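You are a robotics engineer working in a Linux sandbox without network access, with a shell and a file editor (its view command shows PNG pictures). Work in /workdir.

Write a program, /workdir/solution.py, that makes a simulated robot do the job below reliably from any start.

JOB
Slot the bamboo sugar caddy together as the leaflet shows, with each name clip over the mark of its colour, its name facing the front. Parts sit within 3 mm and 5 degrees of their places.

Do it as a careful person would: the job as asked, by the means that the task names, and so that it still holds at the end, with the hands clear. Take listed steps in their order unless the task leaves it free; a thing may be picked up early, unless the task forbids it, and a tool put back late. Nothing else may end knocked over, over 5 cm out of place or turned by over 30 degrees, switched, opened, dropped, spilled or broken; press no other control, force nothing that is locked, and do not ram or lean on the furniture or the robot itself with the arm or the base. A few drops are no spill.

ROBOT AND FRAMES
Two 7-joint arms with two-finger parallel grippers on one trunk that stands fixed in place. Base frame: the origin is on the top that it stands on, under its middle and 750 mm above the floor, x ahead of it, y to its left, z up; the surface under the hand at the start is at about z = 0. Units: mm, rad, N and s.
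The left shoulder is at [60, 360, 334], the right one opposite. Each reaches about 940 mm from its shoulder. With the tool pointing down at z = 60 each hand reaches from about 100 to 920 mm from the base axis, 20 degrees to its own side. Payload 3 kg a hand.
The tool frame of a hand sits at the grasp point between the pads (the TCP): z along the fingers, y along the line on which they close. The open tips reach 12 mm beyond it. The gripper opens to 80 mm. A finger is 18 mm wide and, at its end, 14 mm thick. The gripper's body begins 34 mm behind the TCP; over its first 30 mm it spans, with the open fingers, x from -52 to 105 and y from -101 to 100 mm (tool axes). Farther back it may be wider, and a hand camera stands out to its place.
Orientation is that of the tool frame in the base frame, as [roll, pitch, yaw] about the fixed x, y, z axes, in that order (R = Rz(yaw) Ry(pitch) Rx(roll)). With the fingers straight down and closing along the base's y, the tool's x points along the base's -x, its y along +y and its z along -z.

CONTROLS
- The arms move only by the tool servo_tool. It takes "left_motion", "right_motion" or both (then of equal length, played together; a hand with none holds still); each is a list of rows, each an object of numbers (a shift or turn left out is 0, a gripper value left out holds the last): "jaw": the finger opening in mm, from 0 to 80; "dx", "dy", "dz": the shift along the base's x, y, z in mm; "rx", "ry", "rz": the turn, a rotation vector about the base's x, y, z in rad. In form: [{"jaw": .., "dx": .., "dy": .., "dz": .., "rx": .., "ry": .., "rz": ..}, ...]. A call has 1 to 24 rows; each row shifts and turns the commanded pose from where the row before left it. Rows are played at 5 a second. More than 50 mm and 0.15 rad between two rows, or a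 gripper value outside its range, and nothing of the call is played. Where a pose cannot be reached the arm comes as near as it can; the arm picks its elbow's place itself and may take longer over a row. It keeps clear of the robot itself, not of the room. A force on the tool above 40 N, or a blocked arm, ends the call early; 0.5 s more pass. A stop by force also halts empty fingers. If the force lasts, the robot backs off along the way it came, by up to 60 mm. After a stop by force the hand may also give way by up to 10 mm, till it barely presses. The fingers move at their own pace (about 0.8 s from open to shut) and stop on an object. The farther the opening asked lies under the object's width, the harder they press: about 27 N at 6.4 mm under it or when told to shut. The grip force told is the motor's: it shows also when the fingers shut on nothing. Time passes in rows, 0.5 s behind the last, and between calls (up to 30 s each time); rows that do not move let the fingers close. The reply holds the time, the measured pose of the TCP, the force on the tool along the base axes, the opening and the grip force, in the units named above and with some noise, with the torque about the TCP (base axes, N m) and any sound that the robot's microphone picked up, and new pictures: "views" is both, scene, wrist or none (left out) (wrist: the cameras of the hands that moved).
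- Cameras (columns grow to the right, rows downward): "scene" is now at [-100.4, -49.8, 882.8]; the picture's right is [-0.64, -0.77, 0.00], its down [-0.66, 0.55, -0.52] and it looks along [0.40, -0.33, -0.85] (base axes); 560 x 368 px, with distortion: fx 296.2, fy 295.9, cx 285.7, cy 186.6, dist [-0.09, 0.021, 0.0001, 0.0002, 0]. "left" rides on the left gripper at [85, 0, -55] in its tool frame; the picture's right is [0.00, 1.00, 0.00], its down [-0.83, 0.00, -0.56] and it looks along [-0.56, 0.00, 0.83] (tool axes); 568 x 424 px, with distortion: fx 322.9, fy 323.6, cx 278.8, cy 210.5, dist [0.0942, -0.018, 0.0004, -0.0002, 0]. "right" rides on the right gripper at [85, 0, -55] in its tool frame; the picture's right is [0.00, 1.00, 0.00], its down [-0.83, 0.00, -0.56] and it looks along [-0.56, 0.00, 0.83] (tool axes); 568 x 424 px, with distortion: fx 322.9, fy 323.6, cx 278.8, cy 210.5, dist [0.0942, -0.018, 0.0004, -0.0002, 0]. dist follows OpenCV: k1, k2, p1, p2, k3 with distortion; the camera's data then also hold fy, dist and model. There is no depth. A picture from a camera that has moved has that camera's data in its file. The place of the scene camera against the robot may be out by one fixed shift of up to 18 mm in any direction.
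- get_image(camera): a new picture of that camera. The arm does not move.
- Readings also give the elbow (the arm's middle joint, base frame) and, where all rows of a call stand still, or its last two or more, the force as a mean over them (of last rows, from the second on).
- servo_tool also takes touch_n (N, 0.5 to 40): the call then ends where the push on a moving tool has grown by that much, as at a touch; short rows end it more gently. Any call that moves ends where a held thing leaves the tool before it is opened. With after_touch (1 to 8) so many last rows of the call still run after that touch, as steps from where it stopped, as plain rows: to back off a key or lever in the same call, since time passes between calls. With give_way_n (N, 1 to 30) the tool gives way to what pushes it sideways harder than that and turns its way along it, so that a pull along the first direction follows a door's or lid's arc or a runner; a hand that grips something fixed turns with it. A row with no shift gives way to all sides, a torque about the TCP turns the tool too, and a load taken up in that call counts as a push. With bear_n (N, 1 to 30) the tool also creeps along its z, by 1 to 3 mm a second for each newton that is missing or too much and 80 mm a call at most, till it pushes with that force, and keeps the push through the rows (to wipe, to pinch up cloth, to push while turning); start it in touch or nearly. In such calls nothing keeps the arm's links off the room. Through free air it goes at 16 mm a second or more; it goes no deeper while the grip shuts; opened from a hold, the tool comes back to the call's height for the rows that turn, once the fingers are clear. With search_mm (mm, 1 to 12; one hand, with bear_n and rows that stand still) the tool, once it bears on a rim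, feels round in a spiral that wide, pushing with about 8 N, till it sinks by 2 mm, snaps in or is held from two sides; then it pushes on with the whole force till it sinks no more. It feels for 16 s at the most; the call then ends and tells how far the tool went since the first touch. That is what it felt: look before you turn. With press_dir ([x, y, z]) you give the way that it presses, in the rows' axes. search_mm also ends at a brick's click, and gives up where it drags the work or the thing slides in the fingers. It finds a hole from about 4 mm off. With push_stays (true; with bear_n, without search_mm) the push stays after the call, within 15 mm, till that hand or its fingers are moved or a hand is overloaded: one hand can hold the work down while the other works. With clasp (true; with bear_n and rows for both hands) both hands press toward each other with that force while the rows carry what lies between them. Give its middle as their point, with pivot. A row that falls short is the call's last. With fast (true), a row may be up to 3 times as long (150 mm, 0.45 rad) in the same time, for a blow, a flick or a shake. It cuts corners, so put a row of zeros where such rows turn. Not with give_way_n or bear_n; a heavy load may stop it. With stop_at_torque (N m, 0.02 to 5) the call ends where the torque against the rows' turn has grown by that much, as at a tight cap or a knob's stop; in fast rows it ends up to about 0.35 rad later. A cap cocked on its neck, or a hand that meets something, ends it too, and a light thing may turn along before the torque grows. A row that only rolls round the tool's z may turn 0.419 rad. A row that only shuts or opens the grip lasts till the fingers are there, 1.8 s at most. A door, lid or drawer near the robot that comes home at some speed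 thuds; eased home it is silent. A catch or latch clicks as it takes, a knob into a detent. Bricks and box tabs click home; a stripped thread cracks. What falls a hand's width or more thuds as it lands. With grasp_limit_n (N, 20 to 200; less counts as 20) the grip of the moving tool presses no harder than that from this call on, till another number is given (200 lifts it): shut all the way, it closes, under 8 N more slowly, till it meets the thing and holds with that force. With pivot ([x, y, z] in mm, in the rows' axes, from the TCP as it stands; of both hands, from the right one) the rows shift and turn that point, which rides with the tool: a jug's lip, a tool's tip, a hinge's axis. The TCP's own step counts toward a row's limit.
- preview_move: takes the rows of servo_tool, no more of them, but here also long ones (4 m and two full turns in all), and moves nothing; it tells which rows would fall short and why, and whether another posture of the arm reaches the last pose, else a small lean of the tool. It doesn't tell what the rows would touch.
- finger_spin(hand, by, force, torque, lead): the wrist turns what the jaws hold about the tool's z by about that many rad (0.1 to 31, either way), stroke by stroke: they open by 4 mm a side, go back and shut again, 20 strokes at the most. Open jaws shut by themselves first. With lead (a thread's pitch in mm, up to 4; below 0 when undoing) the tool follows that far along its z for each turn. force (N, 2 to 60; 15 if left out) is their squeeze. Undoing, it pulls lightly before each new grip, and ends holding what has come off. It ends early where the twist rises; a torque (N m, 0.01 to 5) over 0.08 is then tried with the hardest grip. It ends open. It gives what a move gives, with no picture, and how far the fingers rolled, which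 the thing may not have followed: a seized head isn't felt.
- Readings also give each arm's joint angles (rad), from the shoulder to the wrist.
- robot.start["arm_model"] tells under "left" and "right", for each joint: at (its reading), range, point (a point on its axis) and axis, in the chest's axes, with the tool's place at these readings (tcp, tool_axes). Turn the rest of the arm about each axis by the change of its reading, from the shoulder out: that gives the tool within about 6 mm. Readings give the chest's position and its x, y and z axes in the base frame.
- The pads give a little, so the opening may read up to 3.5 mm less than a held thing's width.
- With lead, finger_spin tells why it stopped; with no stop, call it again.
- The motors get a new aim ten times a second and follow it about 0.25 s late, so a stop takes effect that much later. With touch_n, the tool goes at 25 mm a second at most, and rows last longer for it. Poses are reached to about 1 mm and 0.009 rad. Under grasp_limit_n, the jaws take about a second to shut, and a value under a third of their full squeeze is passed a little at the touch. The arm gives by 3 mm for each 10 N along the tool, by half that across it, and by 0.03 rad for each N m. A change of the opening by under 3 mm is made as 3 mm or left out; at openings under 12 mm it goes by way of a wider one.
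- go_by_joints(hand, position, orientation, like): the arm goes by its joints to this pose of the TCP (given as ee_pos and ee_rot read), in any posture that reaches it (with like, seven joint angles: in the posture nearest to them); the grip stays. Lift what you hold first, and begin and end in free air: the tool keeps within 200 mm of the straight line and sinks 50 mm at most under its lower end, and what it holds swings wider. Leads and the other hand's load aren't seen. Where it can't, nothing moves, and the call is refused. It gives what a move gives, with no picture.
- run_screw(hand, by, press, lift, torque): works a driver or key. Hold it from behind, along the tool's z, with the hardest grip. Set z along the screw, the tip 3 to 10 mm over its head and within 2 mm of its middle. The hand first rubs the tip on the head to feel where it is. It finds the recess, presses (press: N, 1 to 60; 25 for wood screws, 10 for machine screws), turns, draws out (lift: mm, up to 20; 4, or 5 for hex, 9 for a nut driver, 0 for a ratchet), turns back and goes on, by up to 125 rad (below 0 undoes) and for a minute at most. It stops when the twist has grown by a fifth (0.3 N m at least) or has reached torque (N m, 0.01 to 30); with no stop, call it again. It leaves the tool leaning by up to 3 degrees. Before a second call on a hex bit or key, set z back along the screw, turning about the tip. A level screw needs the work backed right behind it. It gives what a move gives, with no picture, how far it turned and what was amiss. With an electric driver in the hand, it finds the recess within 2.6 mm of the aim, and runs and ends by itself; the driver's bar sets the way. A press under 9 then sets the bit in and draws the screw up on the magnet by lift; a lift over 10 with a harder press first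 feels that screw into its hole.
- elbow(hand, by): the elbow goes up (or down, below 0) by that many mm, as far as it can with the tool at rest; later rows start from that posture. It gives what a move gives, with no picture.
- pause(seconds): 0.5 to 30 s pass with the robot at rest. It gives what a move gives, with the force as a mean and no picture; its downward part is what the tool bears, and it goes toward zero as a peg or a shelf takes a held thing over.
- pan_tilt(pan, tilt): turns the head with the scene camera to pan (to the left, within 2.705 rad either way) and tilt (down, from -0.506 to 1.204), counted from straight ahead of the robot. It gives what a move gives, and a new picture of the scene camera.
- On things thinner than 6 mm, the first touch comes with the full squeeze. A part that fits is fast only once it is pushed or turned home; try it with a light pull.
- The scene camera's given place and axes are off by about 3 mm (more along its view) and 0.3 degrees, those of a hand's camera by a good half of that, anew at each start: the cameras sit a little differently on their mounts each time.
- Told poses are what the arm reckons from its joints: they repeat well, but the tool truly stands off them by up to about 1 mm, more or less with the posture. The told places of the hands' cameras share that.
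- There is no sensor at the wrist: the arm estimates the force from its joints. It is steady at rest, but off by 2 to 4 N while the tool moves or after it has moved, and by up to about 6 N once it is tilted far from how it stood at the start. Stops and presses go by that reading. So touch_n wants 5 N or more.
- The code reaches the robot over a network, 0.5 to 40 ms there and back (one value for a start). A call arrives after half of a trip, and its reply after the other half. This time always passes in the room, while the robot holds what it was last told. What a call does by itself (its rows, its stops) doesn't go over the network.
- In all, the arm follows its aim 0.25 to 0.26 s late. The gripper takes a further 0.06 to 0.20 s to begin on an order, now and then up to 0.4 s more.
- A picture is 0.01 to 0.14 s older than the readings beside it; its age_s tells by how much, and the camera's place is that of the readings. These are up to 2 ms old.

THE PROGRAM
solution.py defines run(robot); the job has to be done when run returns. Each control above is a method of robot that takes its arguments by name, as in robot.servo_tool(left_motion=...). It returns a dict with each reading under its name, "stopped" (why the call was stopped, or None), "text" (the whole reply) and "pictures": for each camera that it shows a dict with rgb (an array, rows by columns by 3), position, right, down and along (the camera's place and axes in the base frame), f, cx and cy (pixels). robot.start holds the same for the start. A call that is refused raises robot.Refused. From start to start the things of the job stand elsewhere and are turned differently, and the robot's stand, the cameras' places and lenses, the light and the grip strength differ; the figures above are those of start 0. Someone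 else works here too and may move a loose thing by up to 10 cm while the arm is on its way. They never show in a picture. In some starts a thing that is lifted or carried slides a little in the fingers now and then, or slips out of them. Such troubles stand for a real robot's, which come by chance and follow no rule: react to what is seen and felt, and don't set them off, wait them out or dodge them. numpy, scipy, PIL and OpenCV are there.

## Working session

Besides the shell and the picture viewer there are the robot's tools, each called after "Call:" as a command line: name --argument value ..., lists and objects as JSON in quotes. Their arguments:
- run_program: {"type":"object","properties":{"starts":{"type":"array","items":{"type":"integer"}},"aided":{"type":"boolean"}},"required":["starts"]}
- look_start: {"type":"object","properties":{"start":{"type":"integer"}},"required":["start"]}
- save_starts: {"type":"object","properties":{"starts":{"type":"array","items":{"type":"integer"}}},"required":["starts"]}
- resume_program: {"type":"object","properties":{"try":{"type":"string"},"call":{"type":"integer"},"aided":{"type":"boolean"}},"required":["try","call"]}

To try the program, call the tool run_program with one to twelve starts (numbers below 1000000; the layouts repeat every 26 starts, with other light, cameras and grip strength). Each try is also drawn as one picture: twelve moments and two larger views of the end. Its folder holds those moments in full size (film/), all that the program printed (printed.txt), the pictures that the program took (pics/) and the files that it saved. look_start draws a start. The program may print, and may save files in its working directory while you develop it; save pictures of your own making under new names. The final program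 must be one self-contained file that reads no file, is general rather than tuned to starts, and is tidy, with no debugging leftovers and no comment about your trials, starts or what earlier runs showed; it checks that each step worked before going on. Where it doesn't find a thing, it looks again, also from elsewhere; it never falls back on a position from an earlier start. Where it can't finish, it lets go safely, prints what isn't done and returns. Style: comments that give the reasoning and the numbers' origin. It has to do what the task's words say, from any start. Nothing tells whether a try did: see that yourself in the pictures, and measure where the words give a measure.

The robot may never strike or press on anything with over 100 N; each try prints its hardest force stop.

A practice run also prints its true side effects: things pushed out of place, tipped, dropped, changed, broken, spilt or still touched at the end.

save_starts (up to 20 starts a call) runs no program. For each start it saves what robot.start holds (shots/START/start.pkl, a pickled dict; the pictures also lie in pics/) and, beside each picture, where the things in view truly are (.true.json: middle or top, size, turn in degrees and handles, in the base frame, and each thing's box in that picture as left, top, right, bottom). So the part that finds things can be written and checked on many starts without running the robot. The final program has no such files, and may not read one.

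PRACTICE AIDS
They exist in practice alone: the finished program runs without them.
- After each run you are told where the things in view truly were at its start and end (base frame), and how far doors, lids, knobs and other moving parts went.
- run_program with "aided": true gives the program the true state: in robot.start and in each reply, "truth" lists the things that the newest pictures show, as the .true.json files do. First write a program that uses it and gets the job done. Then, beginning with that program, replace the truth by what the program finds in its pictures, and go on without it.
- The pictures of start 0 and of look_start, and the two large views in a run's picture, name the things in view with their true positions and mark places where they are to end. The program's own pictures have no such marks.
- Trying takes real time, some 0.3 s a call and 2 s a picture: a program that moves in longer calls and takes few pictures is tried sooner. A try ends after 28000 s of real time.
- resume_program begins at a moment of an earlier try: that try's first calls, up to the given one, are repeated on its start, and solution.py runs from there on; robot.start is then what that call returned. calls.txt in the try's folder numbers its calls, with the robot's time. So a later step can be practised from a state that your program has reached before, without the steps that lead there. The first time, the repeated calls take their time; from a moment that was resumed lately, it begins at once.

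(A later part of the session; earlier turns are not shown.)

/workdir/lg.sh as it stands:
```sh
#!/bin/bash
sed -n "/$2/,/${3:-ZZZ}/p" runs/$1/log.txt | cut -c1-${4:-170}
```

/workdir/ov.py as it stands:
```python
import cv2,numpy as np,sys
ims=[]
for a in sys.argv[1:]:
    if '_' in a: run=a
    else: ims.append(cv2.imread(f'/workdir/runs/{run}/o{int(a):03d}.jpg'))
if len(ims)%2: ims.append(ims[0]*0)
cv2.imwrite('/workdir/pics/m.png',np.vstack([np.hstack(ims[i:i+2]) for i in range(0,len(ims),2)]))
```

```bash
cd /workdir && cat src/p5*.py src/p6*.py
```

```text
# ---------------------------------------------------------------- finding things
# How far a fit may move a thing (one sigma; mm along and rad about the thing's own axes).

ANYWHERE = (30, 30, 1.5, 1e-4, 1e-4, 0.3)      # it stands upright on the board
ON_BOARD = (30, 30, 0.1, 1e-4, 1e-4, 0.3)      # the same, with the board's height taken as known
NUDGED = (12, 12, 0, 0, 0, 0.035)              # spans that cover the coarse search's grid
MOUNT = (1.5, 1.5, 3, 0.004, 0.004, 0.004)     # a hand camera's told place is off by about this


class Scene:
    """The things whose places are known, and how to match them with pictures."""

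    def __init__(self):
        self.things = []

    def bodies(self):
        return [(t.shape, t.T) for t in self.things]

    def riders(self, *carriers):
        return [t for t in self.things if any(t.rides_on(c) for c in carriers)]

    def sightings(self, views, things, free=()):
        """For each view that shows any of the things: it, their visible edges, and how many pixels
        these move per mm and rad of each free thing (six columns for each; a camera may be one)."""
        edges = np.concatenate([placed(t.shape.edges, t.T) for t in things])
        owner = np.repeat(np.arange(len(things)), [len(t.shape.edges) for t in things])
        for view in views:
            seen = view.visible(edges, self.bodies())
            if seen.any():
                sways = [-view.sway(edges[seen], view.cam) if t is view.mount else
                         view.sway(edges[seen], t.T) * np.array([o.rides_on(t) for o in things])[owner[seen], None]
                         for t in free]
                yield view, edges[seen], np.hstack(sways) if free else None

    def snap(self, views, thing, spans, things=None):
        """Tries all moves of the thing within the spans (mm and rad, own axes) and takes the best.

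        A plate's two edges look alike, so a fit that starts a few pixels off may settle on the wrong one.
        """
        things = things or self.riders(thing)
        points = np.concatenate([apply(t.T, t.shape.points) for t in things])
        frame = next((view.cam for view in views if view.mount is thing), thing.T)
        # A step of the grid moves no point by more than a millimetre.
        unit = np.repeat([1, 1 / norm(points - frame[:3, 3], axis=1).max()], 3)
        steps = np.array(list(itertools.product(*[range(-n, n + 1) for n in np.ceil(spans / unit).astype(int)])))
        grid, score = (steps * unit).astype(np.float32), -0.15 * norm(steps, axis=1)
        for view, edges, sway in self.sightings(views, things, [thing]):
            reach = min(int((np.abs(sway) @ spans).max()) + 2, 80)
            weight, _ = view.crossings(edges, reach)
            # Each edge is widened to about a step either way.
            wide = 2 * max(1, round(np.median(norm(sway[:, :3], axis=1)))) + 1
            weight = cv2.blur(cv2.dilate(weight, np.ones((1, wide), np.uint8)), (wide, 1))
            cells = np.clip(2 * (sway.astype(np.float32) @ grid.T + reach) + 0.5, 0, 4 * reach).astype(np.int16)
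            score += np.take_along_axis(weight, cells, 1).sum(0)
        thing.at = thing.at @ nudge(grid[score.argmax()])

    def fit(self, views, free, reaches=(4, 3, 2, 2), things=None):
        """Moves the free things ({thing: sigmas}) till the edges lie on those in the pictures."""
        before = [t.at for t in free]
        stiffness = np.concatenate(list(free.values())) ** -2.0
        for reach in reaches:
            rows = [(sway, *view.misses(edges, reach))
                    for view, edges, sway in self.sightings(views, things or self.riders(*free), free)]
            if not rows:
                return
            J, miss, weight = map(np.concatenate, zip(*rows))
            drift = np.concatenate([apart(at, t.at) for at, t in zip(before, free)])
            step = np.zeros(len(drift))
            for _ in range(5):
                # Neighbouring points share their errors, so each counts for a half at most.
                w = 0.5 * weight / (1 + (3 * (miss - J @ step) / reach) ** 2)
                step = np.linalg.solve(J.T @ (J * w[:, None]) + np.diag(stiffness),
                                       J.T @ (w * miss) - stiffness * drift)
            for t, v in zip(free, step.reshape(-1, 6)):
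                t.at = t.at @ nudge(v)

    def support(self, views, things):
        """How many of the things' visible edge points lie on an edge, and how many there are."""
        hits = count = 0
        for view, edges, _ in self.sightings(views, things):
            miss, weight = view.misses(edges, 3)
            hits += weight @ np.exp(-0.5 * miss ** 2)
            count += len(miss)
        return hits, count

    def agreement(self, views, thing):
        """The share of edge points that lie on an edge, of those that fix x or those that fix y.

        The worse of the two counts: a plate that has slid along itself still matches in most of its length.
        """
        hits, count = np.full(2, 4.0), np.full(2, 8.0)
        for view, edges, sway in self.sightings(views, self.riders(thing), [thing]):
            miss, weight = view.misses(edges, 3)
            share = sway[:, :2] ** 2
            share /= share.sum(1, keepdims=True) + 1e-9
            hits += weight * np.exp(-0.5 * miss ** 2) @ share
            count += share.sum(0)
        return (hits / count).min() if count.sum() > 60 else 0.0

    def guesses(self, views, thing, middle, spread, number=10):
        """Upright poses, within `spread` (x, y) of `middle`, where the thing's top edges find echoes."""
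        edges = np.concatenate([placed(t.shape.edges, inv(thing.T) @ t.T) for t in self.riders(thing)])
        edges = edges[(edges[:, 2:, 2].max(1) > 0.99)][::4]
        levels, level_of = np.unique(np.round(edges[:, 0, 2]), return_inverse=True)
        rim = int(norm(edges[:, 0, :2], axis=1).max() / CELL) + 1
        nx, ny = (2 * np.array(spread) / CELL).astype(int)
        xs, ys = (m - s + CELL * np.arange(-rim, n + rim) for m, s, n in zip(middle, spread, (nx, ny)))
        echoes = [np.max([v.echoes(xs, ys, BOARD + z) for v in views], 0) for z in levels]
        found = []
        # Turned by half a step of 3 degrees, a point 130 mm out is still within its cell's blur.
        for deg in range(-180, 180, 3):
            turned = placed(edges, flat(0, 0, 0, deg))
            cells = np.round(turned[:, 0, :2] / CELL).astype(int) + rim
            ways = np.round(np.arctan2(turned[:, 1, 1], turned[:, 1, 0]) / math.pi * WAYS).astype(int) % WAYS
            score = np.zeros((nx, ny), np.uint16)
            for (i, j), way, level in zip(cells, ways, level_of):
                score += echoes[level][way, i:i + nx, j:j + ny]
            for _ in range(3):
                i, j = np.unravel_index(score.argmax(), score.shape)
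                found.append((int(score[i, j]), flat(xs[i + rim], ys[j + rim], BOARD, deg)))
                score[max(i - 4, 0):i + 5, max(j - 4, 0):j + 5] = 0
        best = []
        for _, T in sorted(found, key=lambda f: -f[0]):
            if len(best) < number and all(norm(apart(T, B) / (12, 12, 1, 1, 1, 0.2)) > 1 for B in best):
                best.append(T)
        return best

    def search(self, views, thing, middle, spread):
        """Puts the thing, with all that rides on it, where it explains the pictures best."""
        results = []
        for T in self.guesses(views, thing, middle, spread):
            thing.at = T
            self.snap(views, thing, NUDGED)
            self.fit(views, {thing: ANYWHERE})
            hits, count = self.support(views, self.riders(thing))
            # A fifth of the points find some edge by chance; only hits beyond that count.
            results.append((hits - 0.2 * count, thing.at))
        thing.at = max(results, key=lambda r: r[0])[1]
        return results


# ---------------------------------------------------------------- the arms' reach
# Links and ranges are those of robot.start["arm_model"], with every joint turned back to zero.
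# They are the right arm's; with the same readings the left arm stands as its mirror image.

SHOULDER = np.array([60.0, -360, 334])
UPPER, FORE, PALM = np.array([[82.5, 0, 316], [-82.5, 0, 384], [-88, 0, 207]])
RANGES = np.array([(-2.862, 2.862), (-1.728, 1.728), (-2.862, 2.862), (0.105, 3.037),
                   (-2.862, 2.862), (-0.576, 3.124), (-3.648, 2.077)])
DOWN = np.diag([-1.0, 1, -1])       # fingers down, the camera on the side of -x
MIRROR = np.diag([1.0, -1, 1, 1])


def chain(q):
    """For postures q: the tool's poses, and a point on and the direction of each joint's axis."""
    shape = q.shape[:-1]
    R, at = np.broadcast_to(np.eye(3), shape + (3, 3)), np.broadcast_to(SHOULDER, shape + (3,))
    points, axes = [], []
    for i, link in enumerate((None, None, UPPER, FORE, None, PALM, None)):
        axis = 1 if i % 2 else 2
        points.append(at)
        axes.append(R[..., axis])
        R = R @ rot(axis, q[..., i])
        at = at if link is None else at + R @ link
    T = np.zeros(shape + (4, 4))
    T[..., :3, :3], T[..., :3, 3], T[..., 3, 3] = R, at, 1
    return T, np.stack(points, -2), np.stack(axes, -2)


def postures(T):
    """The postures that reach the pose T. With the last joint given, the others follow in closed form."""
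    q7 = np.linspace(*RANGES[6], 191)
    R6 = T[:3, :3] @ rot(2, -q7)
    wrist = T[:3, 3] - R6 @ PALM - SHOULDER
    a, b = norm(UPPER), norm(FORE)
    with np.errstate(invalid="ignore"):
        q4 = np.arccos(((wrist ** 2).sum(1) - a * a - b * b) / (2 * a * b))
        q4 += math.atan2(UPPER[0], UPPER[2]) - math.atan2(FORE[0], FORE[2])
        in4, in6 = rot(1, -q4) @ UPPER + FORE, np.einsum("nji,nj->ni", R6, wrist)
        roll = np.arcsin(-in6[:, 1] / in4[:, 0])
    found = []
    for q5 in (roll, np.sign(roll) * math.pi - roll):
        q6 = np.arctan2(in4[:, 0] * np.cos(q5), in4[:, 2]) - np.arctan2(in6[:, 0], in6[:, 2])
        q6 = (q6 + 2) % math.tau - 2
        R3 = R6 @ rot(1, -q6) @ rot(2, -q5) @ rot(1, -q4)
        for s in (1, -1):
            q1, q3 = np.arctan2(s * R3[:, 1, 2], s * R3[:, 0, 2]), np.arctan2(s * R3[:, 2, 1], -s * R3[:, 2, 0])
            found.append(np.stack([q1, s * np.arccos(np.clip(R3[:, 2, 2], -1, 1)), q3, q4, q5, q6, q7], 1))
    Q = np.concatenate(found)
    return Q[np.all((Q > RANGES[:, 0]) & (Q < RANGES[:, 1]), 1)]


def rear_room(Q, rear):
    """How far the elbow's housing, a drum 220 long and 140 across, keeps ahead of x = rear."""
    _, points, axes = chain(Q)
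    along = np.abs(axes[..., 3, 0])
    return points[..., 3, 0] - 110 * along - 70 * np.sqrt(np.maximum(1 - along ** 2, 0)) - rear


def strain(Q, rear):
    """Under 1 for an easy posture, about 10 for one past bearing.

    Easy: no joint near its end, the elbow up, ahead of `rear` and off the neck, the hand
    off the arm's own shoulder and foot, and the arm hardly twisted.
    """
    spare = np.minimum(Q - RANGES[:, 0], RANGES[:, 1] - Q)
    tool, points, axes = chain(Q)
    elbow = points[..., 3, :]
    # Balls of 45 mm radius fill the hand, and balls of 60 mm the shoulder and its column.
    hand = np.einsum("...ij,kj->...ki", tool[..., :3, :], [(0, -65, -70, 1), (0, 65, -70, 1), (70, 0, -65, 1)])
    own = SHOULDER + np.stack([k * axes[..., 1, :] - (0, 0, down)
                               for k, down in ((-70, 0), (70, 0), (0, 80), (0, 160), (0, 240))], -2)
    hand_room = norm(hand[..., None, :] - own[..., None, :, :], axis=-1).min((-1, -2)) - 105
    lacks = [*np.moveaxis((0.2 - spare) / 0.055, -1, 0), (15 - rear_room(Q, rear)) / 8, (25 - hand_room) / 8,
             (540 - elbow[..., 2]) / 60, (230 - norm(elbow[..., :2], axis=-1)) / 30]
    return (np.maximum(lacks, 0) ** 2).sum(0) + 0.6 * (Q[..., 2] ** 2 + Q[..., 4] ** 2)


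def skeleton(q):
    """Points along the middle of the arm and hand; no part of them is over 70 mm from one."""
    tool, points, _ = chain(q)
    bones = np.concatenate([points[[0, 3, 5]], apply(tool, np.array([(0, 0, -207), (0, 0, 0.0)]))])
    return np.concatenate([*np.linspace(bones[:-1], bones[1:], 8),
                           apply(tool, np.array([(0, -60, -70), (0, 60, -70), (60, 0, -65.0)]))])


def column(T, rise, rear):
    """The easiest way to move straight between T and `rise` above it: its strain and top posture.

    The servo spreads a move over the joints with the least turning, so that is what is followed here.
    """
    Q = postures(T)
    if not len(Q):
        return math.inf, None
    Q = Q[np.argsort(strain(Q, rear))[:24]]
    worst, steps = strain(Q, rear), int(rise / 20) + 1
    for _ in range(steps):
        tool, points, axes = chain(Q)
        J = np.concatenate([np.cross(axes, tool[:, None, :3, 3] - points), axes], 2).swapaxes(1, 2)
        Q = Q + np.linalg.pinv(J)[..., 2] * rise / steps
        worst = np.maximum(worst, strain(Q, rear))
    best = worst.argmin()
    above = postures(raised(T, rise))
    if not len(above):
        return math.inf, None
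    return worst[best], above[norm(above - Q[best], axis=1).argmin()]


# ---------------------------------------------------------------- room for the hand
# Boxes round the hand, in the tool's axes, as the other hand's camera shows it: low and high corner.

TIP = 12.0   # the fingertips reach this far beyond the TCP
HOUSING = np.array([[(-20, -102, -44), (20, 102, -34)], [(-32, -104, -105), (32, 104, -44)],   # body
                    [(-52, -18, -85), (-28, 18, -45)],                                         # connector
                    [(75, -14, -82), (110, 14, -48)], [(20, -8, -95), (80, 8, -58)],           # camera, strut
                    [(-55, -55, -270), (55, 55, -105)]], float)                                # wrist
FINGER = Shape(Slab([(5, -7), (10, -22), (10, -36), (28, -36), (28, -24), (16, -5), (16, 13.5), (0, 13.5), (0, -7)],
                    23, flat(0, 0, 0, 90)))


HAND = Shape(*[Slab(box(lo[0], hi[0], lo[2], hi[2]), hi[1] - lo[1]) for lo, hi in HOUSING])


def finger_boxes(opening):
    y = opening / 2
    right = np.array([[(-9.5, y, -6), (9.5, y + 14, TIP)], [(-11, y, -34), (11, y + 26, -6)]])
    return np.concatenate([right, right * (1, -1, 1)])


def gap(T, boxes, points):
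    """The least distance between the points and the boxes of a body at T."""
    local = apply(inv(T), points)[:, None]
    lo, hi = boxes.min(1), boxes.max(1)
    return math.sqrt((np.maximum(np.maximum(lo - local, local - hi), 0) ** 2).sum(2).min())


def corners(boxes):
    return np.array([c for b in boxes for c in itertools.product(*b.T)])


def route(start, end, boxes, points, rear):
    """Postures by which the hand (with its load: `boxes`) gets from one posture to another."""
    rim = corners(boxes)

    def room(q):
        tool = chain(q)[0]
        low = apply(tool, rim)
        # The arm's own foot stands under the shoulder, and the leaflet in line with it.
        return (gap(tool, boxes, points) - 20, rear_room(q, rear), low[:, 0].min() - 150,
                norm(low[:, :2] - SHOULDER[:2], axis=1).min() - 170)

    allowed = np.minimum(np.minimum(room(start), room(end)), 0) - 8
    out = np.array([0, 0.3, 0, -0.45, 0, 0.15, 0])   # stretches the arm out, and up a little, at the same tilt
    ways = [[]]
    for k in (1, 2):
        ways += [[(start + end) / 2 + k * out], [start + k * out, end + k * out]]
    lacks = []
    for way in ways:
        stops = np.array([start, *way, end])
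        path = np.concatenate([np.linspace(a, b, 16) for a, b in zip(stops, stops[1:])])
        lacks.append(np.maximum(allowed - np.min([room(q) for q in path], 0), 0).sum())
        if lacks[-1] == 0:
            break
    return [*ways[np.argmin(lacks)], end]
```

```bash
cd /workdir && ./lg.sh 012_start16 "== plan name" ZZZ 150 | grep -v "^ view" | tail -110
```

```text
  swing right [473.3 -425.6 228.1] [-0.16, -0.23, -0.0, 2.62, -0.0, 0.75, 1.38] dq 0.05 w 11.2
  swing left [676.2 -188.9 368. ] [0.38, 0.7, 0.39, 1.23, 0.61, 0.8, -2.86] dq 0.02 w 79.9
   fit caddy base [0.1 0.5 0. 0. 0. 0. ] 0.79of1083 agr 0.74 [392.3 -456.7 8.1] 1.7 T [-0.3 -0.3 0.4] tilt 0/-0.0
   fit camera [1.4 0.8 -0.7 1.2 -3.2 -0.7] 0.64 of 1730
   snap name clip [0. 0. 7. 0. -1.9 0. ]
   fit name clip [0. -0.2 0. 0. 0. -0.4] 0.25of75 T [-0.9 -0.1 -7.8] tilt 0/1.5
   fit name clip [0.3 0.1 -0.4 0. 0.3 -0.3] 0.27of75 0.60of58 T [-1.1 -0.3 -7.4] tilt 0/1.2
  move [473.8 -425.9 102.9] err [0.2 0.2 0.1] [0. 0.4 0.1] F [-0.5 0.7 0. ] [-0.04, -0.13, -0.03] w 11.2
   snap caddy base [0. 0. 0. 0. 0. 0.3]
   fit caddy base [-0.2 -0.1 0. 0. 0. -0.1] 0.67of324 agr 0.60 [392.1 -456.8 8.1] 1.8 T [-0.1 -0.2 0.4] tilt 0/-0.0
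   fit camera [1.7 1.2 -1.5 2.5 -4. -3.3] 0.59 of 884
   snap name clip [0. 0. 4. 0. -1.9 0. ]
   fit name clip [0. 0.8 0. 0. 0. -1.5] 0.29of66 T [-1.7 -1.2 -11.3] tilt 1/2.3
   fit name clip [-0.1 0. -0.7 0. 0.3 0. ] 0.31of67 0.59of51 T [-1.5 -1.1 -10.6] tilt 1/2.0
  move [474.3 -426. 96.6] err [0.1 0. -0.2] [0. 0.3 -0.1] F [-0.8 1. 0.5] [-0.05, -0.16, -0.05] w 11.2
  move [474.3 -426. 88.6] 15 err [0.1 0. -0.2] [0.1 0.3 0.1] F [-0.4 0.7 0. ] [-0.02, 0.0, 0.07] w 11.2
  move [474.3 -426. 88.6] 15 err [0.2 0. -0.1] [0.1 0.3 0.1] F [-0.5 0.8 0. ] [-0.02, -0.01, 0.07] w 11.2
  move [474.3 -426. 83.6] 15 err [-0.3 -0.5 1.6] [0. 0.1 0.5] F [-2.5 1.7 4.7] [-0.04, 0.09, -0.25] w 11.2
  move [474.3 -426. 81.6] 15 err [0. -0.5 1.8] [0.1 0.1 0.4] F [-2.4 0.6 3.7] [-0.03, 0.09, -0.21] w 11.2
   fit camera [1.9 1.5 -1.7 3. -3.9 -4. ] 0.60 of 800
   snap name clip [0. 0. 2. 0. 5.6 0. ]
   fit name clip [0.2 0.1 0.1 0. -0.2 0. ] 0.40of47 T [0.6 -0.9 -13.1] tilt 3/-5.3
   STOP touch call 365
  move [474.3 -426. 63.6] 15 err [-0.4 -0.4 11.4] [-0.1 0.5 0.6] F [-1.4 0.3 1.8] [0.0, 0.01, -0.17] w 11.2
   STOP touch call 366
  move [474.3 -426. 63.6] 15 err [-0.7 -0.2 11.4] [-0.1 -0.1 0.1] F [-3.7 1.1 1.6] [-0.07, 0.0, -0.23] w 11.2
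  ENTER False
  move [473.6 -426.2 109.6] err [0.4 0.8 -0.7] [-0.1 -0.1 -0.4] F [1.3 0.5 -2.8] [-0.01, 0.2, -0.2] w 11.2
   fit caddy base [0.2 0.4 0. 0. 0. 0. ] 0.66of343 agr 0.63 [392.3 -456.3 8.1] 1.8 T [-0.3 -0.7 0.4] tilt 0/-0.0
   fit camera [2.1 1.7 -2.4 3.3 -4.7 -3.1] 0.58 of 915
   snap name clip [-1. 0. 0. 0. 0. 0.]
   fit name clip [0. -0.8 0. 0. 0. 1.2] 0.36of67 T [-0.4 -0.2 -9.5] tilt 0/-0.3
   fit name clip [0.5 0. -0.3 0. -0.2 0.1] 0.37of67 0.56of49 T [-1. -0.3 -9.3] tilt 0/-0.1
  move [473.7 -425.1 99.9] err [0.8 0.2 -0.7] [0.2 -0.5 -0.6] F [0.9 0. 1. ] [0.02, 0.09, -0.06] w 11.2
   fit caddy base [-0.1 -0.1 0.2 0. 0. 0. ] 0.64of292 agr 0.62 [392.2 -456.5 8.3] 1.8 T [-0.2 -0.5 0.2] tilt 0/-0.0
   fit camera [2.4 1.9 -2.6 3.9 -4.9 -2.9] 0.59 of 845
   snap name clip [1. 0. 1. 0. -1.9 0. ]
   fit name clip [0. -0.3 0. 0. 0. 1.2] 0.30of67 T [-2. 0.5 -10.5] tilt 1/1.4
   fit name clip [-0.5 0. -0.9 0. 0.4 0. ] 0.35of69 0.57of47 T [-1.4 0.5 -9.7] tilt 1/1.0
  move [473.2 -426. 97. ] err [0.8 0.6 -0.2] [0.2 -0.1 -0.5] F [1.1 1. 0.6] [-0.07, 0.09, -0.06] w 11.2
  move [473.2 -426. 89. ] 15 err [0.6 0.6 -0.6] [0.3 -0.1 -0.5] F [0.7 1.1 0.1] [-0.04, 0.08, -0.07] w 11.2
  move [473.2 -426. 89. ] 15 err [0.7 0.6 -0.6] [0.2 -0.1 -0.5] F [0.9 1.1 0. ] [-0.05, 0.09, -0.06] w 11.2
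  move [473.2 -426. 84. ] 15 err [0.6 0.3 -0.2] [0.2 -0.1 -0.5] F [1.2 1.7 0. ] [-0.14, 0.1, -0.1] w 11.2
  move [473.2 -426. 82. ] 15 err [0.7 0.2 -0.6] [0.2 -0.1 -0.5] F [1. 1.7 -0.2] [-0.11, 0.06, -0.15] w 11.2
   fit camera [2.6 2.1 -2.3 4. -5.4 -2.7] 0.59 of 783
   snap name clip [0. 0. -8. 0. 5.6 0. ]
   fit name clip [-0.4 -0.2 -0.3 0. 0.2 0. ] 0.50of42 T [0.2 1.1 -1.7] tilt 2/-5.9
   STOP touch call 379
  move [473.2 -426. 64. ] 15 err [1.3 0.5 10.9] [0.2 0. -0.5] F [-0.3 0.4 -1.5] [-0.03, -0.07, -0.15] w 11.2
   STOP touch call 380
  move [473.2 -426. 64. ] 15 err [1.3 0.3 10.7] [0. 0.1 -0.4] F [-1. 0.4 0.2] [-0.01, -0.03, -0.14] w 11.2
  ENTER False
  move [474.5 -425.7 110. ] err [-0.5 0.3 0.2] [0. -0.1 -0.1] F [0.6 0.7 -2. ] [-0.1, 0.13, -0.05] w 11.2
   fit caddy base [0. 0. 0.1 0. 0. 0. ] 0.74of365 agr 0.65 [392.2 -456.5 8.4] 1.8 T [-0.2 -0.5 0.1] tilt 0/-0.0
   fit camera [3.1 2.3 -2.7 4.3 -5.8 -2.1] 0.59 of 908
   snap name clip [-1. 0. 3. 0. 0. 0.]
   fit name clip [0. 0.2 0. 0. 0. 0.1] 0.28of61 T [-0.7 -0.2 -12.7] tilt 1/-0.0
   fit name clip [0.3 0. -0.3 0. 0. 0. ] 0.28of63 0.54of45 T [-1. -0.2 -12.4] tilt 1/-0.0
  move [473.4 -424.3 97.3] err [-1.2 -0.5 -0.1] [0. 0. -0.1] F [0.4 1.3 -0.5] [-0.23, 0.13, 0.0] w 11.2
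   snap caddy base [-1. 0. 0. 0. 0. -0.]
   fit caddy base [0.2 -0.6 -0.4 0. 0. 0.2] 0.61of306 agr 0.60 [391.5 -457.1 8. ] 2.0 T [0.5 0.1 0.5] tilt 0/-0.0
   fit camera [2.8 2.4 -2.6 5. -5.2 -4.5] 0.58 of 841
   snap name clip [1. 0. 0. 0. 0. 0.]
   fit name clip [0. 0. 0. 0. 0. -0.2] 0.35of63 T [-1.6 0. -12.4] tilt 1/-0.0
   fit name clip [-0.4 0. -0.6 0. -0.1 0. ] 0.38of65 0.55of46 T [-1.2 0. -11.8] tilt 1/0.1
  move [472.6 -425.3 94.6] err [-0.3 0.2 -0.6] [0. -0.2 0.2] F [1.6 1.5 -0.1] [-0.11, 0.14, 0.01] w 11.2
  move [472.6 -425.3 86.6] 15 err [-0.3 0.5 0.3] [0. -0.2 0.2] F [2.9 1. 0.6] [-0.08, 0.05, -0.02] w 11.2
  move [472.6 -425.3 86.6] 15 err [-0.3 0.5 0.3] [0. -0.2 0.2] F [2.9 0.9 0.6] [-0.07, 0.05, -0.02] w 11.2
  move [472.6 -425.3 81.6] 15 err [-0.3 -0.3 0.6] [0. -0.2 0.2] F [2.8 1.3 0.5] [-0.03, 0.1, 0.0] w 11.2
  move [472.6 -425.3 79.6] 15 err [-0.3 0. -0.2] [0. -0.2 0.2] F [1.2 1.4 0.2] [-0.06, 0.08, -0.03] w 11.2
   fit camera [2.7 2.5 -1.7 5.2 -5.7 -4.5] 0.59 of 762
   snap name clip [0. 0. -10. 0. 5.6 0. ]
   fit name clip [-0.6 -0.2 -0.2 0. -0.1 0. ] 0.45of40 T [0. 0.4 -1.9] tilt 1/-5.7
   STOP touch call 393
  move [472.6 -425.3 61.6] 15 err [-0.2 -0.3 13.2] [-0.3 0. 0.3] F [1.4 0.9 1.5] [-0.08, 0.14, 0.12] w 11.2
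   STOP touch call 394
  move [472.6 -425.3 61.6] 15 err [-0.2 0. 13.2] [0. -0.3 0.3] F [2.6 0.3 0.9] [-0.02, 0.09, 0.07] w 11.2
  ENTER False
  move [472.4 -425.3 107.6] err [-0.9 0.1 -0.2] [0.3 0.2 -0.1] F [0.8 -0.9 -2.7] [0.12, 0.03, -0.08] w 11.2
   fit caddy base [0. -0.1 -0.4 0. 0. 0. ] 0.64of370 agr 0.64 [391.5 -457.3 7.5] 2.0 T [0.5 0.2 1. ] tilt 0/-0.0
   fit camera [2.4 2.2 -1.8 5.1 -5.5 -5.3] 0.58 of 901
   snap name clip [0. 0. 1. 0. 3.7 0. ]
   fit name clip [0. 0. 0. 0. 0. -0.5] 0.34of61 T [-0.4 0.3 -13.1] tilt 0/-3.9
   fit name clip [0.2 0. -0.1 0. -0.4 0. ] 0.34of61 0.54of47 T [-0.7 0.3 -13. ] tilt 0/-3.5
  move [472.7 -426.9 96.1] err [-0.1 0.1 -0.2] [0. 0. -0.1] F [0.9 -0.8 -1.3] [0.07, 0.04, 0.04] w 11.2
   fit caddy base [0.2 0. 0.2 0. 0. 0.1] 0.55of302 agr 0.51 [391.6 -457.2 7.8] 2.1 T [0.4 0.2 0.7] tilt 0/-0.0
   fit camera [2.1 2.1 -1.9 5.3 -4.7 -6.3] 0.58 of 853
   snap name clip [0. 0. -1. 0. -1.9 0. ]
   fit name clip [0. 0.4 0. 0. 0. -0.6] 0.34of63 T [-1.4 0. -11.4] tilt 4/1.8
   fit name clip [-0.3 0. -0.3 0. -0.3 -0.1] 0.34of64 0.55of49 T [-1.2 0. -11.2] tilt 4/2.1
  move [473.2 -426.9 94.7] err [-0.3 0.7 -0.2] [0.1 0.2 -0.3] F [0.9 -1.2 -0.8] [0.12, -0.01, -0.09] w 11.2
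  move [473.2 -426.9 86.7] 15 err [-0.2 -0.1 1.8] [0. 0.1 -0.1] F [0.1 -0.8 5.1] [-0.12, -0.03, -0.2] w 11.2
  move [473.2 -426.9 86.7] 15 err [-0.2 0. 1.7] [0. 0.1 -0.1] F [0.2 -0.6 4.8] [-0.11, -0.04, -0.2] w 11.2
  move [473.2 -426.9 81.7] 15 err [-0.3 0.1 -0.4] [0. 0.2 -0.3] F [0.9 -1.4 0.1] [0.06, -0.03, -0.05] w 11.2
  move [473.2 -426.9 79.7] 15 err [0. -0.1 -0.1] [0.1 0.3 -0.3] F [0.3 -0.5 -0.3] [-0.03, -0.02, -0.02] w 11.2
   fit camera [1.8 1.9 -2.4 4.8 -4. -6.4] 0.59 of 784
   snap name clip [0. 0. 2. 0. 3.7 0. ]
   fit name clip [0.1 0. -0.1 0. 0. 0. ] 0.43of45 T [0.6 -0.5 -13.7] tilt 2/-3.5
   STOP touch call 407
  move [473.2 -426.9 61.7] 15 err [0. 0.1 12.9] [0.1 0.2 -0.1] F [-0.6 -0.9 0.1] [0.0, 0.05, -0.14] w 11.2
   STOP touch call 408
  move [473.2 -426.9 61.7] 15 err [0.1 0.3 12.9] [0.1 0.2 -0.1] F [-0.4 -0.7 -0.1] [-0.1, 0.01, -0.19] w 11.2
  ENTER False
  move [473.3 -426.6 107.7] err [-0.6 -0.6 -0.6] [0.2 -0.4 -0.1] F [-2.6 -0.6 -3.3] [0.08, -0.23, 0.06] w 11.2
   snap caddy base [0. 0. 0. 0. 0. -0.3]
   fit caddy base [0.1 0.3 0.1 0. 0. 0.1] 0.68of343 agr 0.64 [391.7 -457. 7.9] 2.0 T [0.3 0. 0.6] tilt 0/-0.0
   fit camera [1.9 2.2 -1.7 4.9 -4.6 -5.1] 0.60 of 896
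   fit name clip [0. 0.5 0. 0. 0. -1.7] 0.31of64 T [-0.4 -0.5 -11.4] tilt 1/-0.2
   fit name clip [0.3 0.1 -0.9 0. -0.2 -0.2] 0.34of66 0.54of48 T [-0.8 -0.5 -10.4] tilt 1/0.1
  TROUBLE it does not go in
```

```bash
cd /workdir && ./lg.sh 012_start16 "== plan name" ZZZ 150 | grep -E "plan|view|name clip" | head -120 | cut -c1-120
```

```text
== plan name clip cost 1.9 fuss 0.6 short 10 [0. 0. -3.] lean 16 w 11.5 0.5s
 view 76 right call 246 t 371.5
 view 77 right call 248 t 373.3
   fit name clip [0. 0. -0.1 -0.1 0. 0. ] 0.85of75 T [-0.4 0.4 0.2] tilt 0/-0.0
 view 78 right call 251 t 377.8
   fit name clip [0. -0.2 0. 0. 0. 0. ] 0.77of63 T [-0.4 0.6 0.2] tilt 0/-0.0
 view 79 right call 258 t 388.5
 view 80 left call 259 t 388.5
   snap name clip [0. 0. 2. 0. 1.9 0. ]
   fit name clip [0. 0.4 0. 0. 0. 0. ] 0.83of66 T [0.2 0.3 -2.5] tilt 0/-2.0
   fit name clip [0.1 0. -0.5 0. -0.3 0. ] 0.86of68 0.60of62 T [0. 0.4 -2. ] tilt 0/-1.7
 view 81 right call 261 t 391.5
 view 82 left call 262 t 391.5
   snap name clip [0. 0. -1. 0. -1.9 0. ]
   fit name clip [0. -0.2 0. 0. 0. 0.2] 0.79of65 T [0. 0.2 -0.9] tilt 2/1.9
   fit name clip [0.4 0. 0.5 0. 0.9 0. ] 0.83of67 0.67of63 T [-0.2 0.2 -1.5] tilt 2/1.0
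 view 83 left call 268 t 398.8
   snap name clip [-1. 0. -1. 0. -1.9 0. ]
   fit name clip [0. 0. 0.3 0. 0.2 -0.1] 0.61of61 T [0.3 -0.2 -0.7] tilt 0/1.5
 view 84 right call 272 t 403.4
 view 85 left call 273 t 403.4
   snap name clip [-1. 0. 0. 0. 0. 0.]
   fit name clip [0.5 0.1 -0.2 -0.1 0. 0.1] 0.87of75 0.66of64 T [0.2 0.2 -0.1] tilt 0/-0.0
== plan name clip cost 2.8 fuss 2.2 short 2 [0. 0. 1.] lean 8 w 11.5 0.6s
 view 86 right call 278 t 413.6
 view 87 right call 280 t 415.5
   fit name clip [-0.1 -0.1 -0.3 -0.1 0. 0. ] 0.91of75 T [-0.6 0.7 -0.1] tilt 0/-0.0
 view 88 right call 283 t 420.0
   fit name clip [0. -0.3 0. 0. 0. 0.1] 0.75of57 T [-0.6 0. -0.1] tilt 0/-0.0
 view 89 right call 290 t 430.4
 view 90 left call 291 t 430.4
   snap name clip [1. 0. 1. 0. -1.9 0. ]
   fit name clip [0. 0.5 0. 0. 0. 0.1] 0.76of56 T [-1.6 -0.3 -1.5] tilt 0/1.9
   fit name clip [-0.2 0. -0.4 0. 0.5 -0.1] 0.82of55 0.65of48 T [-1.3 -0.3 -1.1] tilt 0/1.4
 view 91 right call 293 t 433.6
 view 92 left call 294 t 433.6
   snap name clip [-1. 0. -1. 0. -5.6 0. ]
   fit name clip [0. -0.1 0. 0. 0. 0.2] 0.61of53 T [-1.4 0. 0. ] tilt 1/5.8
   fit name clip [0.5 0. -1. 0. 1. 0.1] 0.68of53 0.63of47 T [-1.7 0. 0.9] tilt 1/4.8
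 view 93 left call 300 t 441.1
   snap name clip [0. 0. 0. 0. 1.9 0. ]
   fit name clip [0. 0.1 0.2 0. 0.1 0. ] 0.51of47 T [-1. 0.2 0.7] tilt 6/-2.1
 view 94 right call 304 t 446.1
 view 95 left call 305 t 446.1
   snap name clip [-1. 0. 0. 0. 1.9 0. ]
   fit name clip [0.1 0. 0.3 -0.1 0. 0. ] 0.85of74 0.51of69 T [0.1 0.6 -0.2] tilt 0/-1.8
== plan name clip cost 2.1 fuss 2.0 short 0 [0. 0. 1.] lean 0 w 11.5 0.5s
 view 96 right call 310 t 459.0
 view 97 right call 312 t 460.9
   fit name clip [0.1 0. -0.3 0. 0. 0. ] 0.94of75 T [-1. 0. -0.1] tilt 0/0.0
 view 98 right call 315 t 465.6
   fit name clip [0. 0.3 0. 0. 0. -0.1] 0.77of53 T [-0.9 0.7 -0.1] tilt 0/0.0
 view 99 right call 322 t 476.1
 view 100 left call 323 t 476.1
   snap name clip [0. 0. 1. 0. 0. 0.]
   fit name clip [0. 0.1 0. 0. 0. -0.1] 0.72of55 T [-0.5 0.1 -1.1] tilt 0/0.0
   fit name clip [-0.2 0. -0.1 0. 1. 0.1] 0.84of55 0.64of47 T [-0.1 0.1 -1. ] tilt 0/-0.9
 view 101 right call 325 t 479.4
 view 102 left call 326 t 479.4
   snap name clip [0. 0. 0. 0. -3.7 0. ]
   fit name clip [0. 0.3 0. 0. 0. 0.5] 0.66of65 T [-0.6 0. -1.1] tilt 1/3.7
   fit name clip [-0.8 0. 0.2 0. 1.1 0.1] 0.72of65 0.64of49 T [0.4 0. -1.3] tilt 1/2.6
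 view 103 left call 332 t 486.9
   snap name clip [0. 0. -2. 0. 1.9 0. ]
   fit name clip [0.4 0.2 -0.1 0. 0.1 0. ] 0.51of47 T [-0.1 -0.9 0.5] tilt 2/-1.9
 view 104 right call 336 t 492.5
 view 105 left call 337 t 492.5
   snap name clip [1. 0. -1. 0. 0. 0.]
   fit name clip [-0.5 -0.2 0.7 0. 0. -0.1] 0.82of72 0.65of52 T [-0.8 -0.1 0. ] tilt 0/0.0
== plan name clip cost 2.9 fuss 2.0 short 0 [0. 0. 1.] lean 0 w 11.5 0.6s
 view 106 right call 342 t 507.0
 view 107 right call 344 t 508.9
   fit name clip [0.3 0. -0.1 -0.1 0. 0. ] 0.81of75 T [-0.7 -0.4 -0.4] tilt 0/-0.0
 view 108 right call 347 t 513.4
   fit name clip [0. 0.1 0. 0. 0. 0.1] 0.71of50 T [-0.7 0.5 -0.4] tilt 0/-0.0
 view 109 right call 354 t 524.0
 view 110 left call 355 t 524.0
   snap name clip [0. 0. 7. 0. -1.9 0. ]
   fit name clip [0. -0.2 0. 0. 0. -0.4] 0.25of75 T [-0.9 -0.1 -7.8] tilt 0/1.5
   fit name clip [0.3 0.1 -0.4 0. 0.3 -0.3] 0.27of75 0.60of58 T [-1.1 -0.3 -7.4] tilt 0/1.2
 view 111 right call 357 t 527.2
 view 112 left call 358 t 527.2
   snap name clip [0. 0. 4. 0. -1.9 0. ]
   fit name clip [0. 0.8 0. 0. 0. -1.5] 0.29of66 T [-1.7 -1.2 -11.3] tilt 1/2.3
   fit name clip [-0.1 0. -0.7 0. 0.3 0. ] 0.31of67 0.59of51 T [-1.5 -1.1 -10.6] tilt 1/2.0
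 view 113 left call 364 t 534.6
   snap name clip [0. 0. 2. 0. 5.6 0. ]
   fit name clip [0.2 0.1 0.1 0. -0.2 0. ] 0.40of47 T [0.6 -0.9 -13.1] tilt 3/-5.3
 view 114 right call 368 t 539.6
 view 115 left call 369 t 539.6
   snap name clip [-1. 0. 0. 0. 0. 0.]
   fit name clip [0. -0.8 0. 0. 0. 1.2] 0.36of67 T [-0.4 -0.2 -9.5] tilt 0/-0.3
   fit name clip [0.5 0. -0.3 0. -0.2 0.1] 0.37of67 0.56of49 T [-1. -0.3 -9.3] tilt 0/-0.1
 view 116 right call 371 t 541.6
 view 117 left call 372 t 541.6
   snap name clip [1. 0. 1. 0. -1.9 0. ]
   fit name clip [0. -0.3 0. 0. 0. 1.2] 0.30of67 T [-2. 0.5 -10.5] tilt 1/1.4
   fit name clip [-0.5 0. -0.9 0. 0.4 0. ] 0.35of69 0.57of47 T [-1.4 0.5 -9.7] tilt 1/1.0
 view 118 left call 378 t 548.9
   snap name clip [0. 0. -8. 0. 5.6 0. ]
   fit name clip [-0.4 -0.2 -0.3 0. 0.2 0. ] 0.50of42 T [0.2 1.1 -1.7] tilt 2/-5.9
 view 119 right call 382 t 553.9
 view 120 left call 383 t 553.9
   snap name clip [-1. 0. 3. 0. 0. 0.]
   fit name clip [0. 0.2 0. 0. 0. 0.1] 0.28of61 T [-0.7 -0.2 -12.7] tilt 1/-0.0
   fit name clip [0.3 0. -0.3 0. 0. 0. ] 0.28of63 0.54of45 T [-1. -0.2 -12.4] tilt 1/-0.0
 view 121 right call 385 t 555.9
 view 122 left call 386 t 555.9
   snap name clip [1. 0. 0. 0. 0. 0.]
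   fit name clip [0. 0. 0. 0. 0. -0.2] 0.35of63 T [-1.6 0. -12.4] tilt 1/-0.0
   fit name clip [-0.4 0. -0.6 0. -0.1 0. ] 0.38of65 0.55of46 T [-1.2 0. -11.8] tilt 1/0.1
 view 123 left call 392 t 563.0
   snap name clip [0. 0. -10. 0. 5.6 0. ]
   fit name clip [-0.6 -0.2 -0.2 0. -0.1 0. ] 0.45of40 T [0. 0.4 -1.9] tilt 1/-5.7
 view 124 right call 396 t 567.9
 view 125 left call 397 t 567.9
   snap name clip [0. 0. 1. 0. 3.7 0. ]
   fit name clip [0. 0. 0. 0. 0. -0.5] 0.34of61 T [-0.4 0.3 -13.1] tilt 0/-3.9
   fit name clip [0.2 0. -0.1 0. -0.4 0. ] 0.34of61 0.54of47 T [-0.7 0.3 -13. ] tilt 0/-3.5
 view 126 right call 399 t 569.9
```

```bash
cd /workdir && python3 ov.py 012_start16 109 110 111 112
```

```text
(no output)
```

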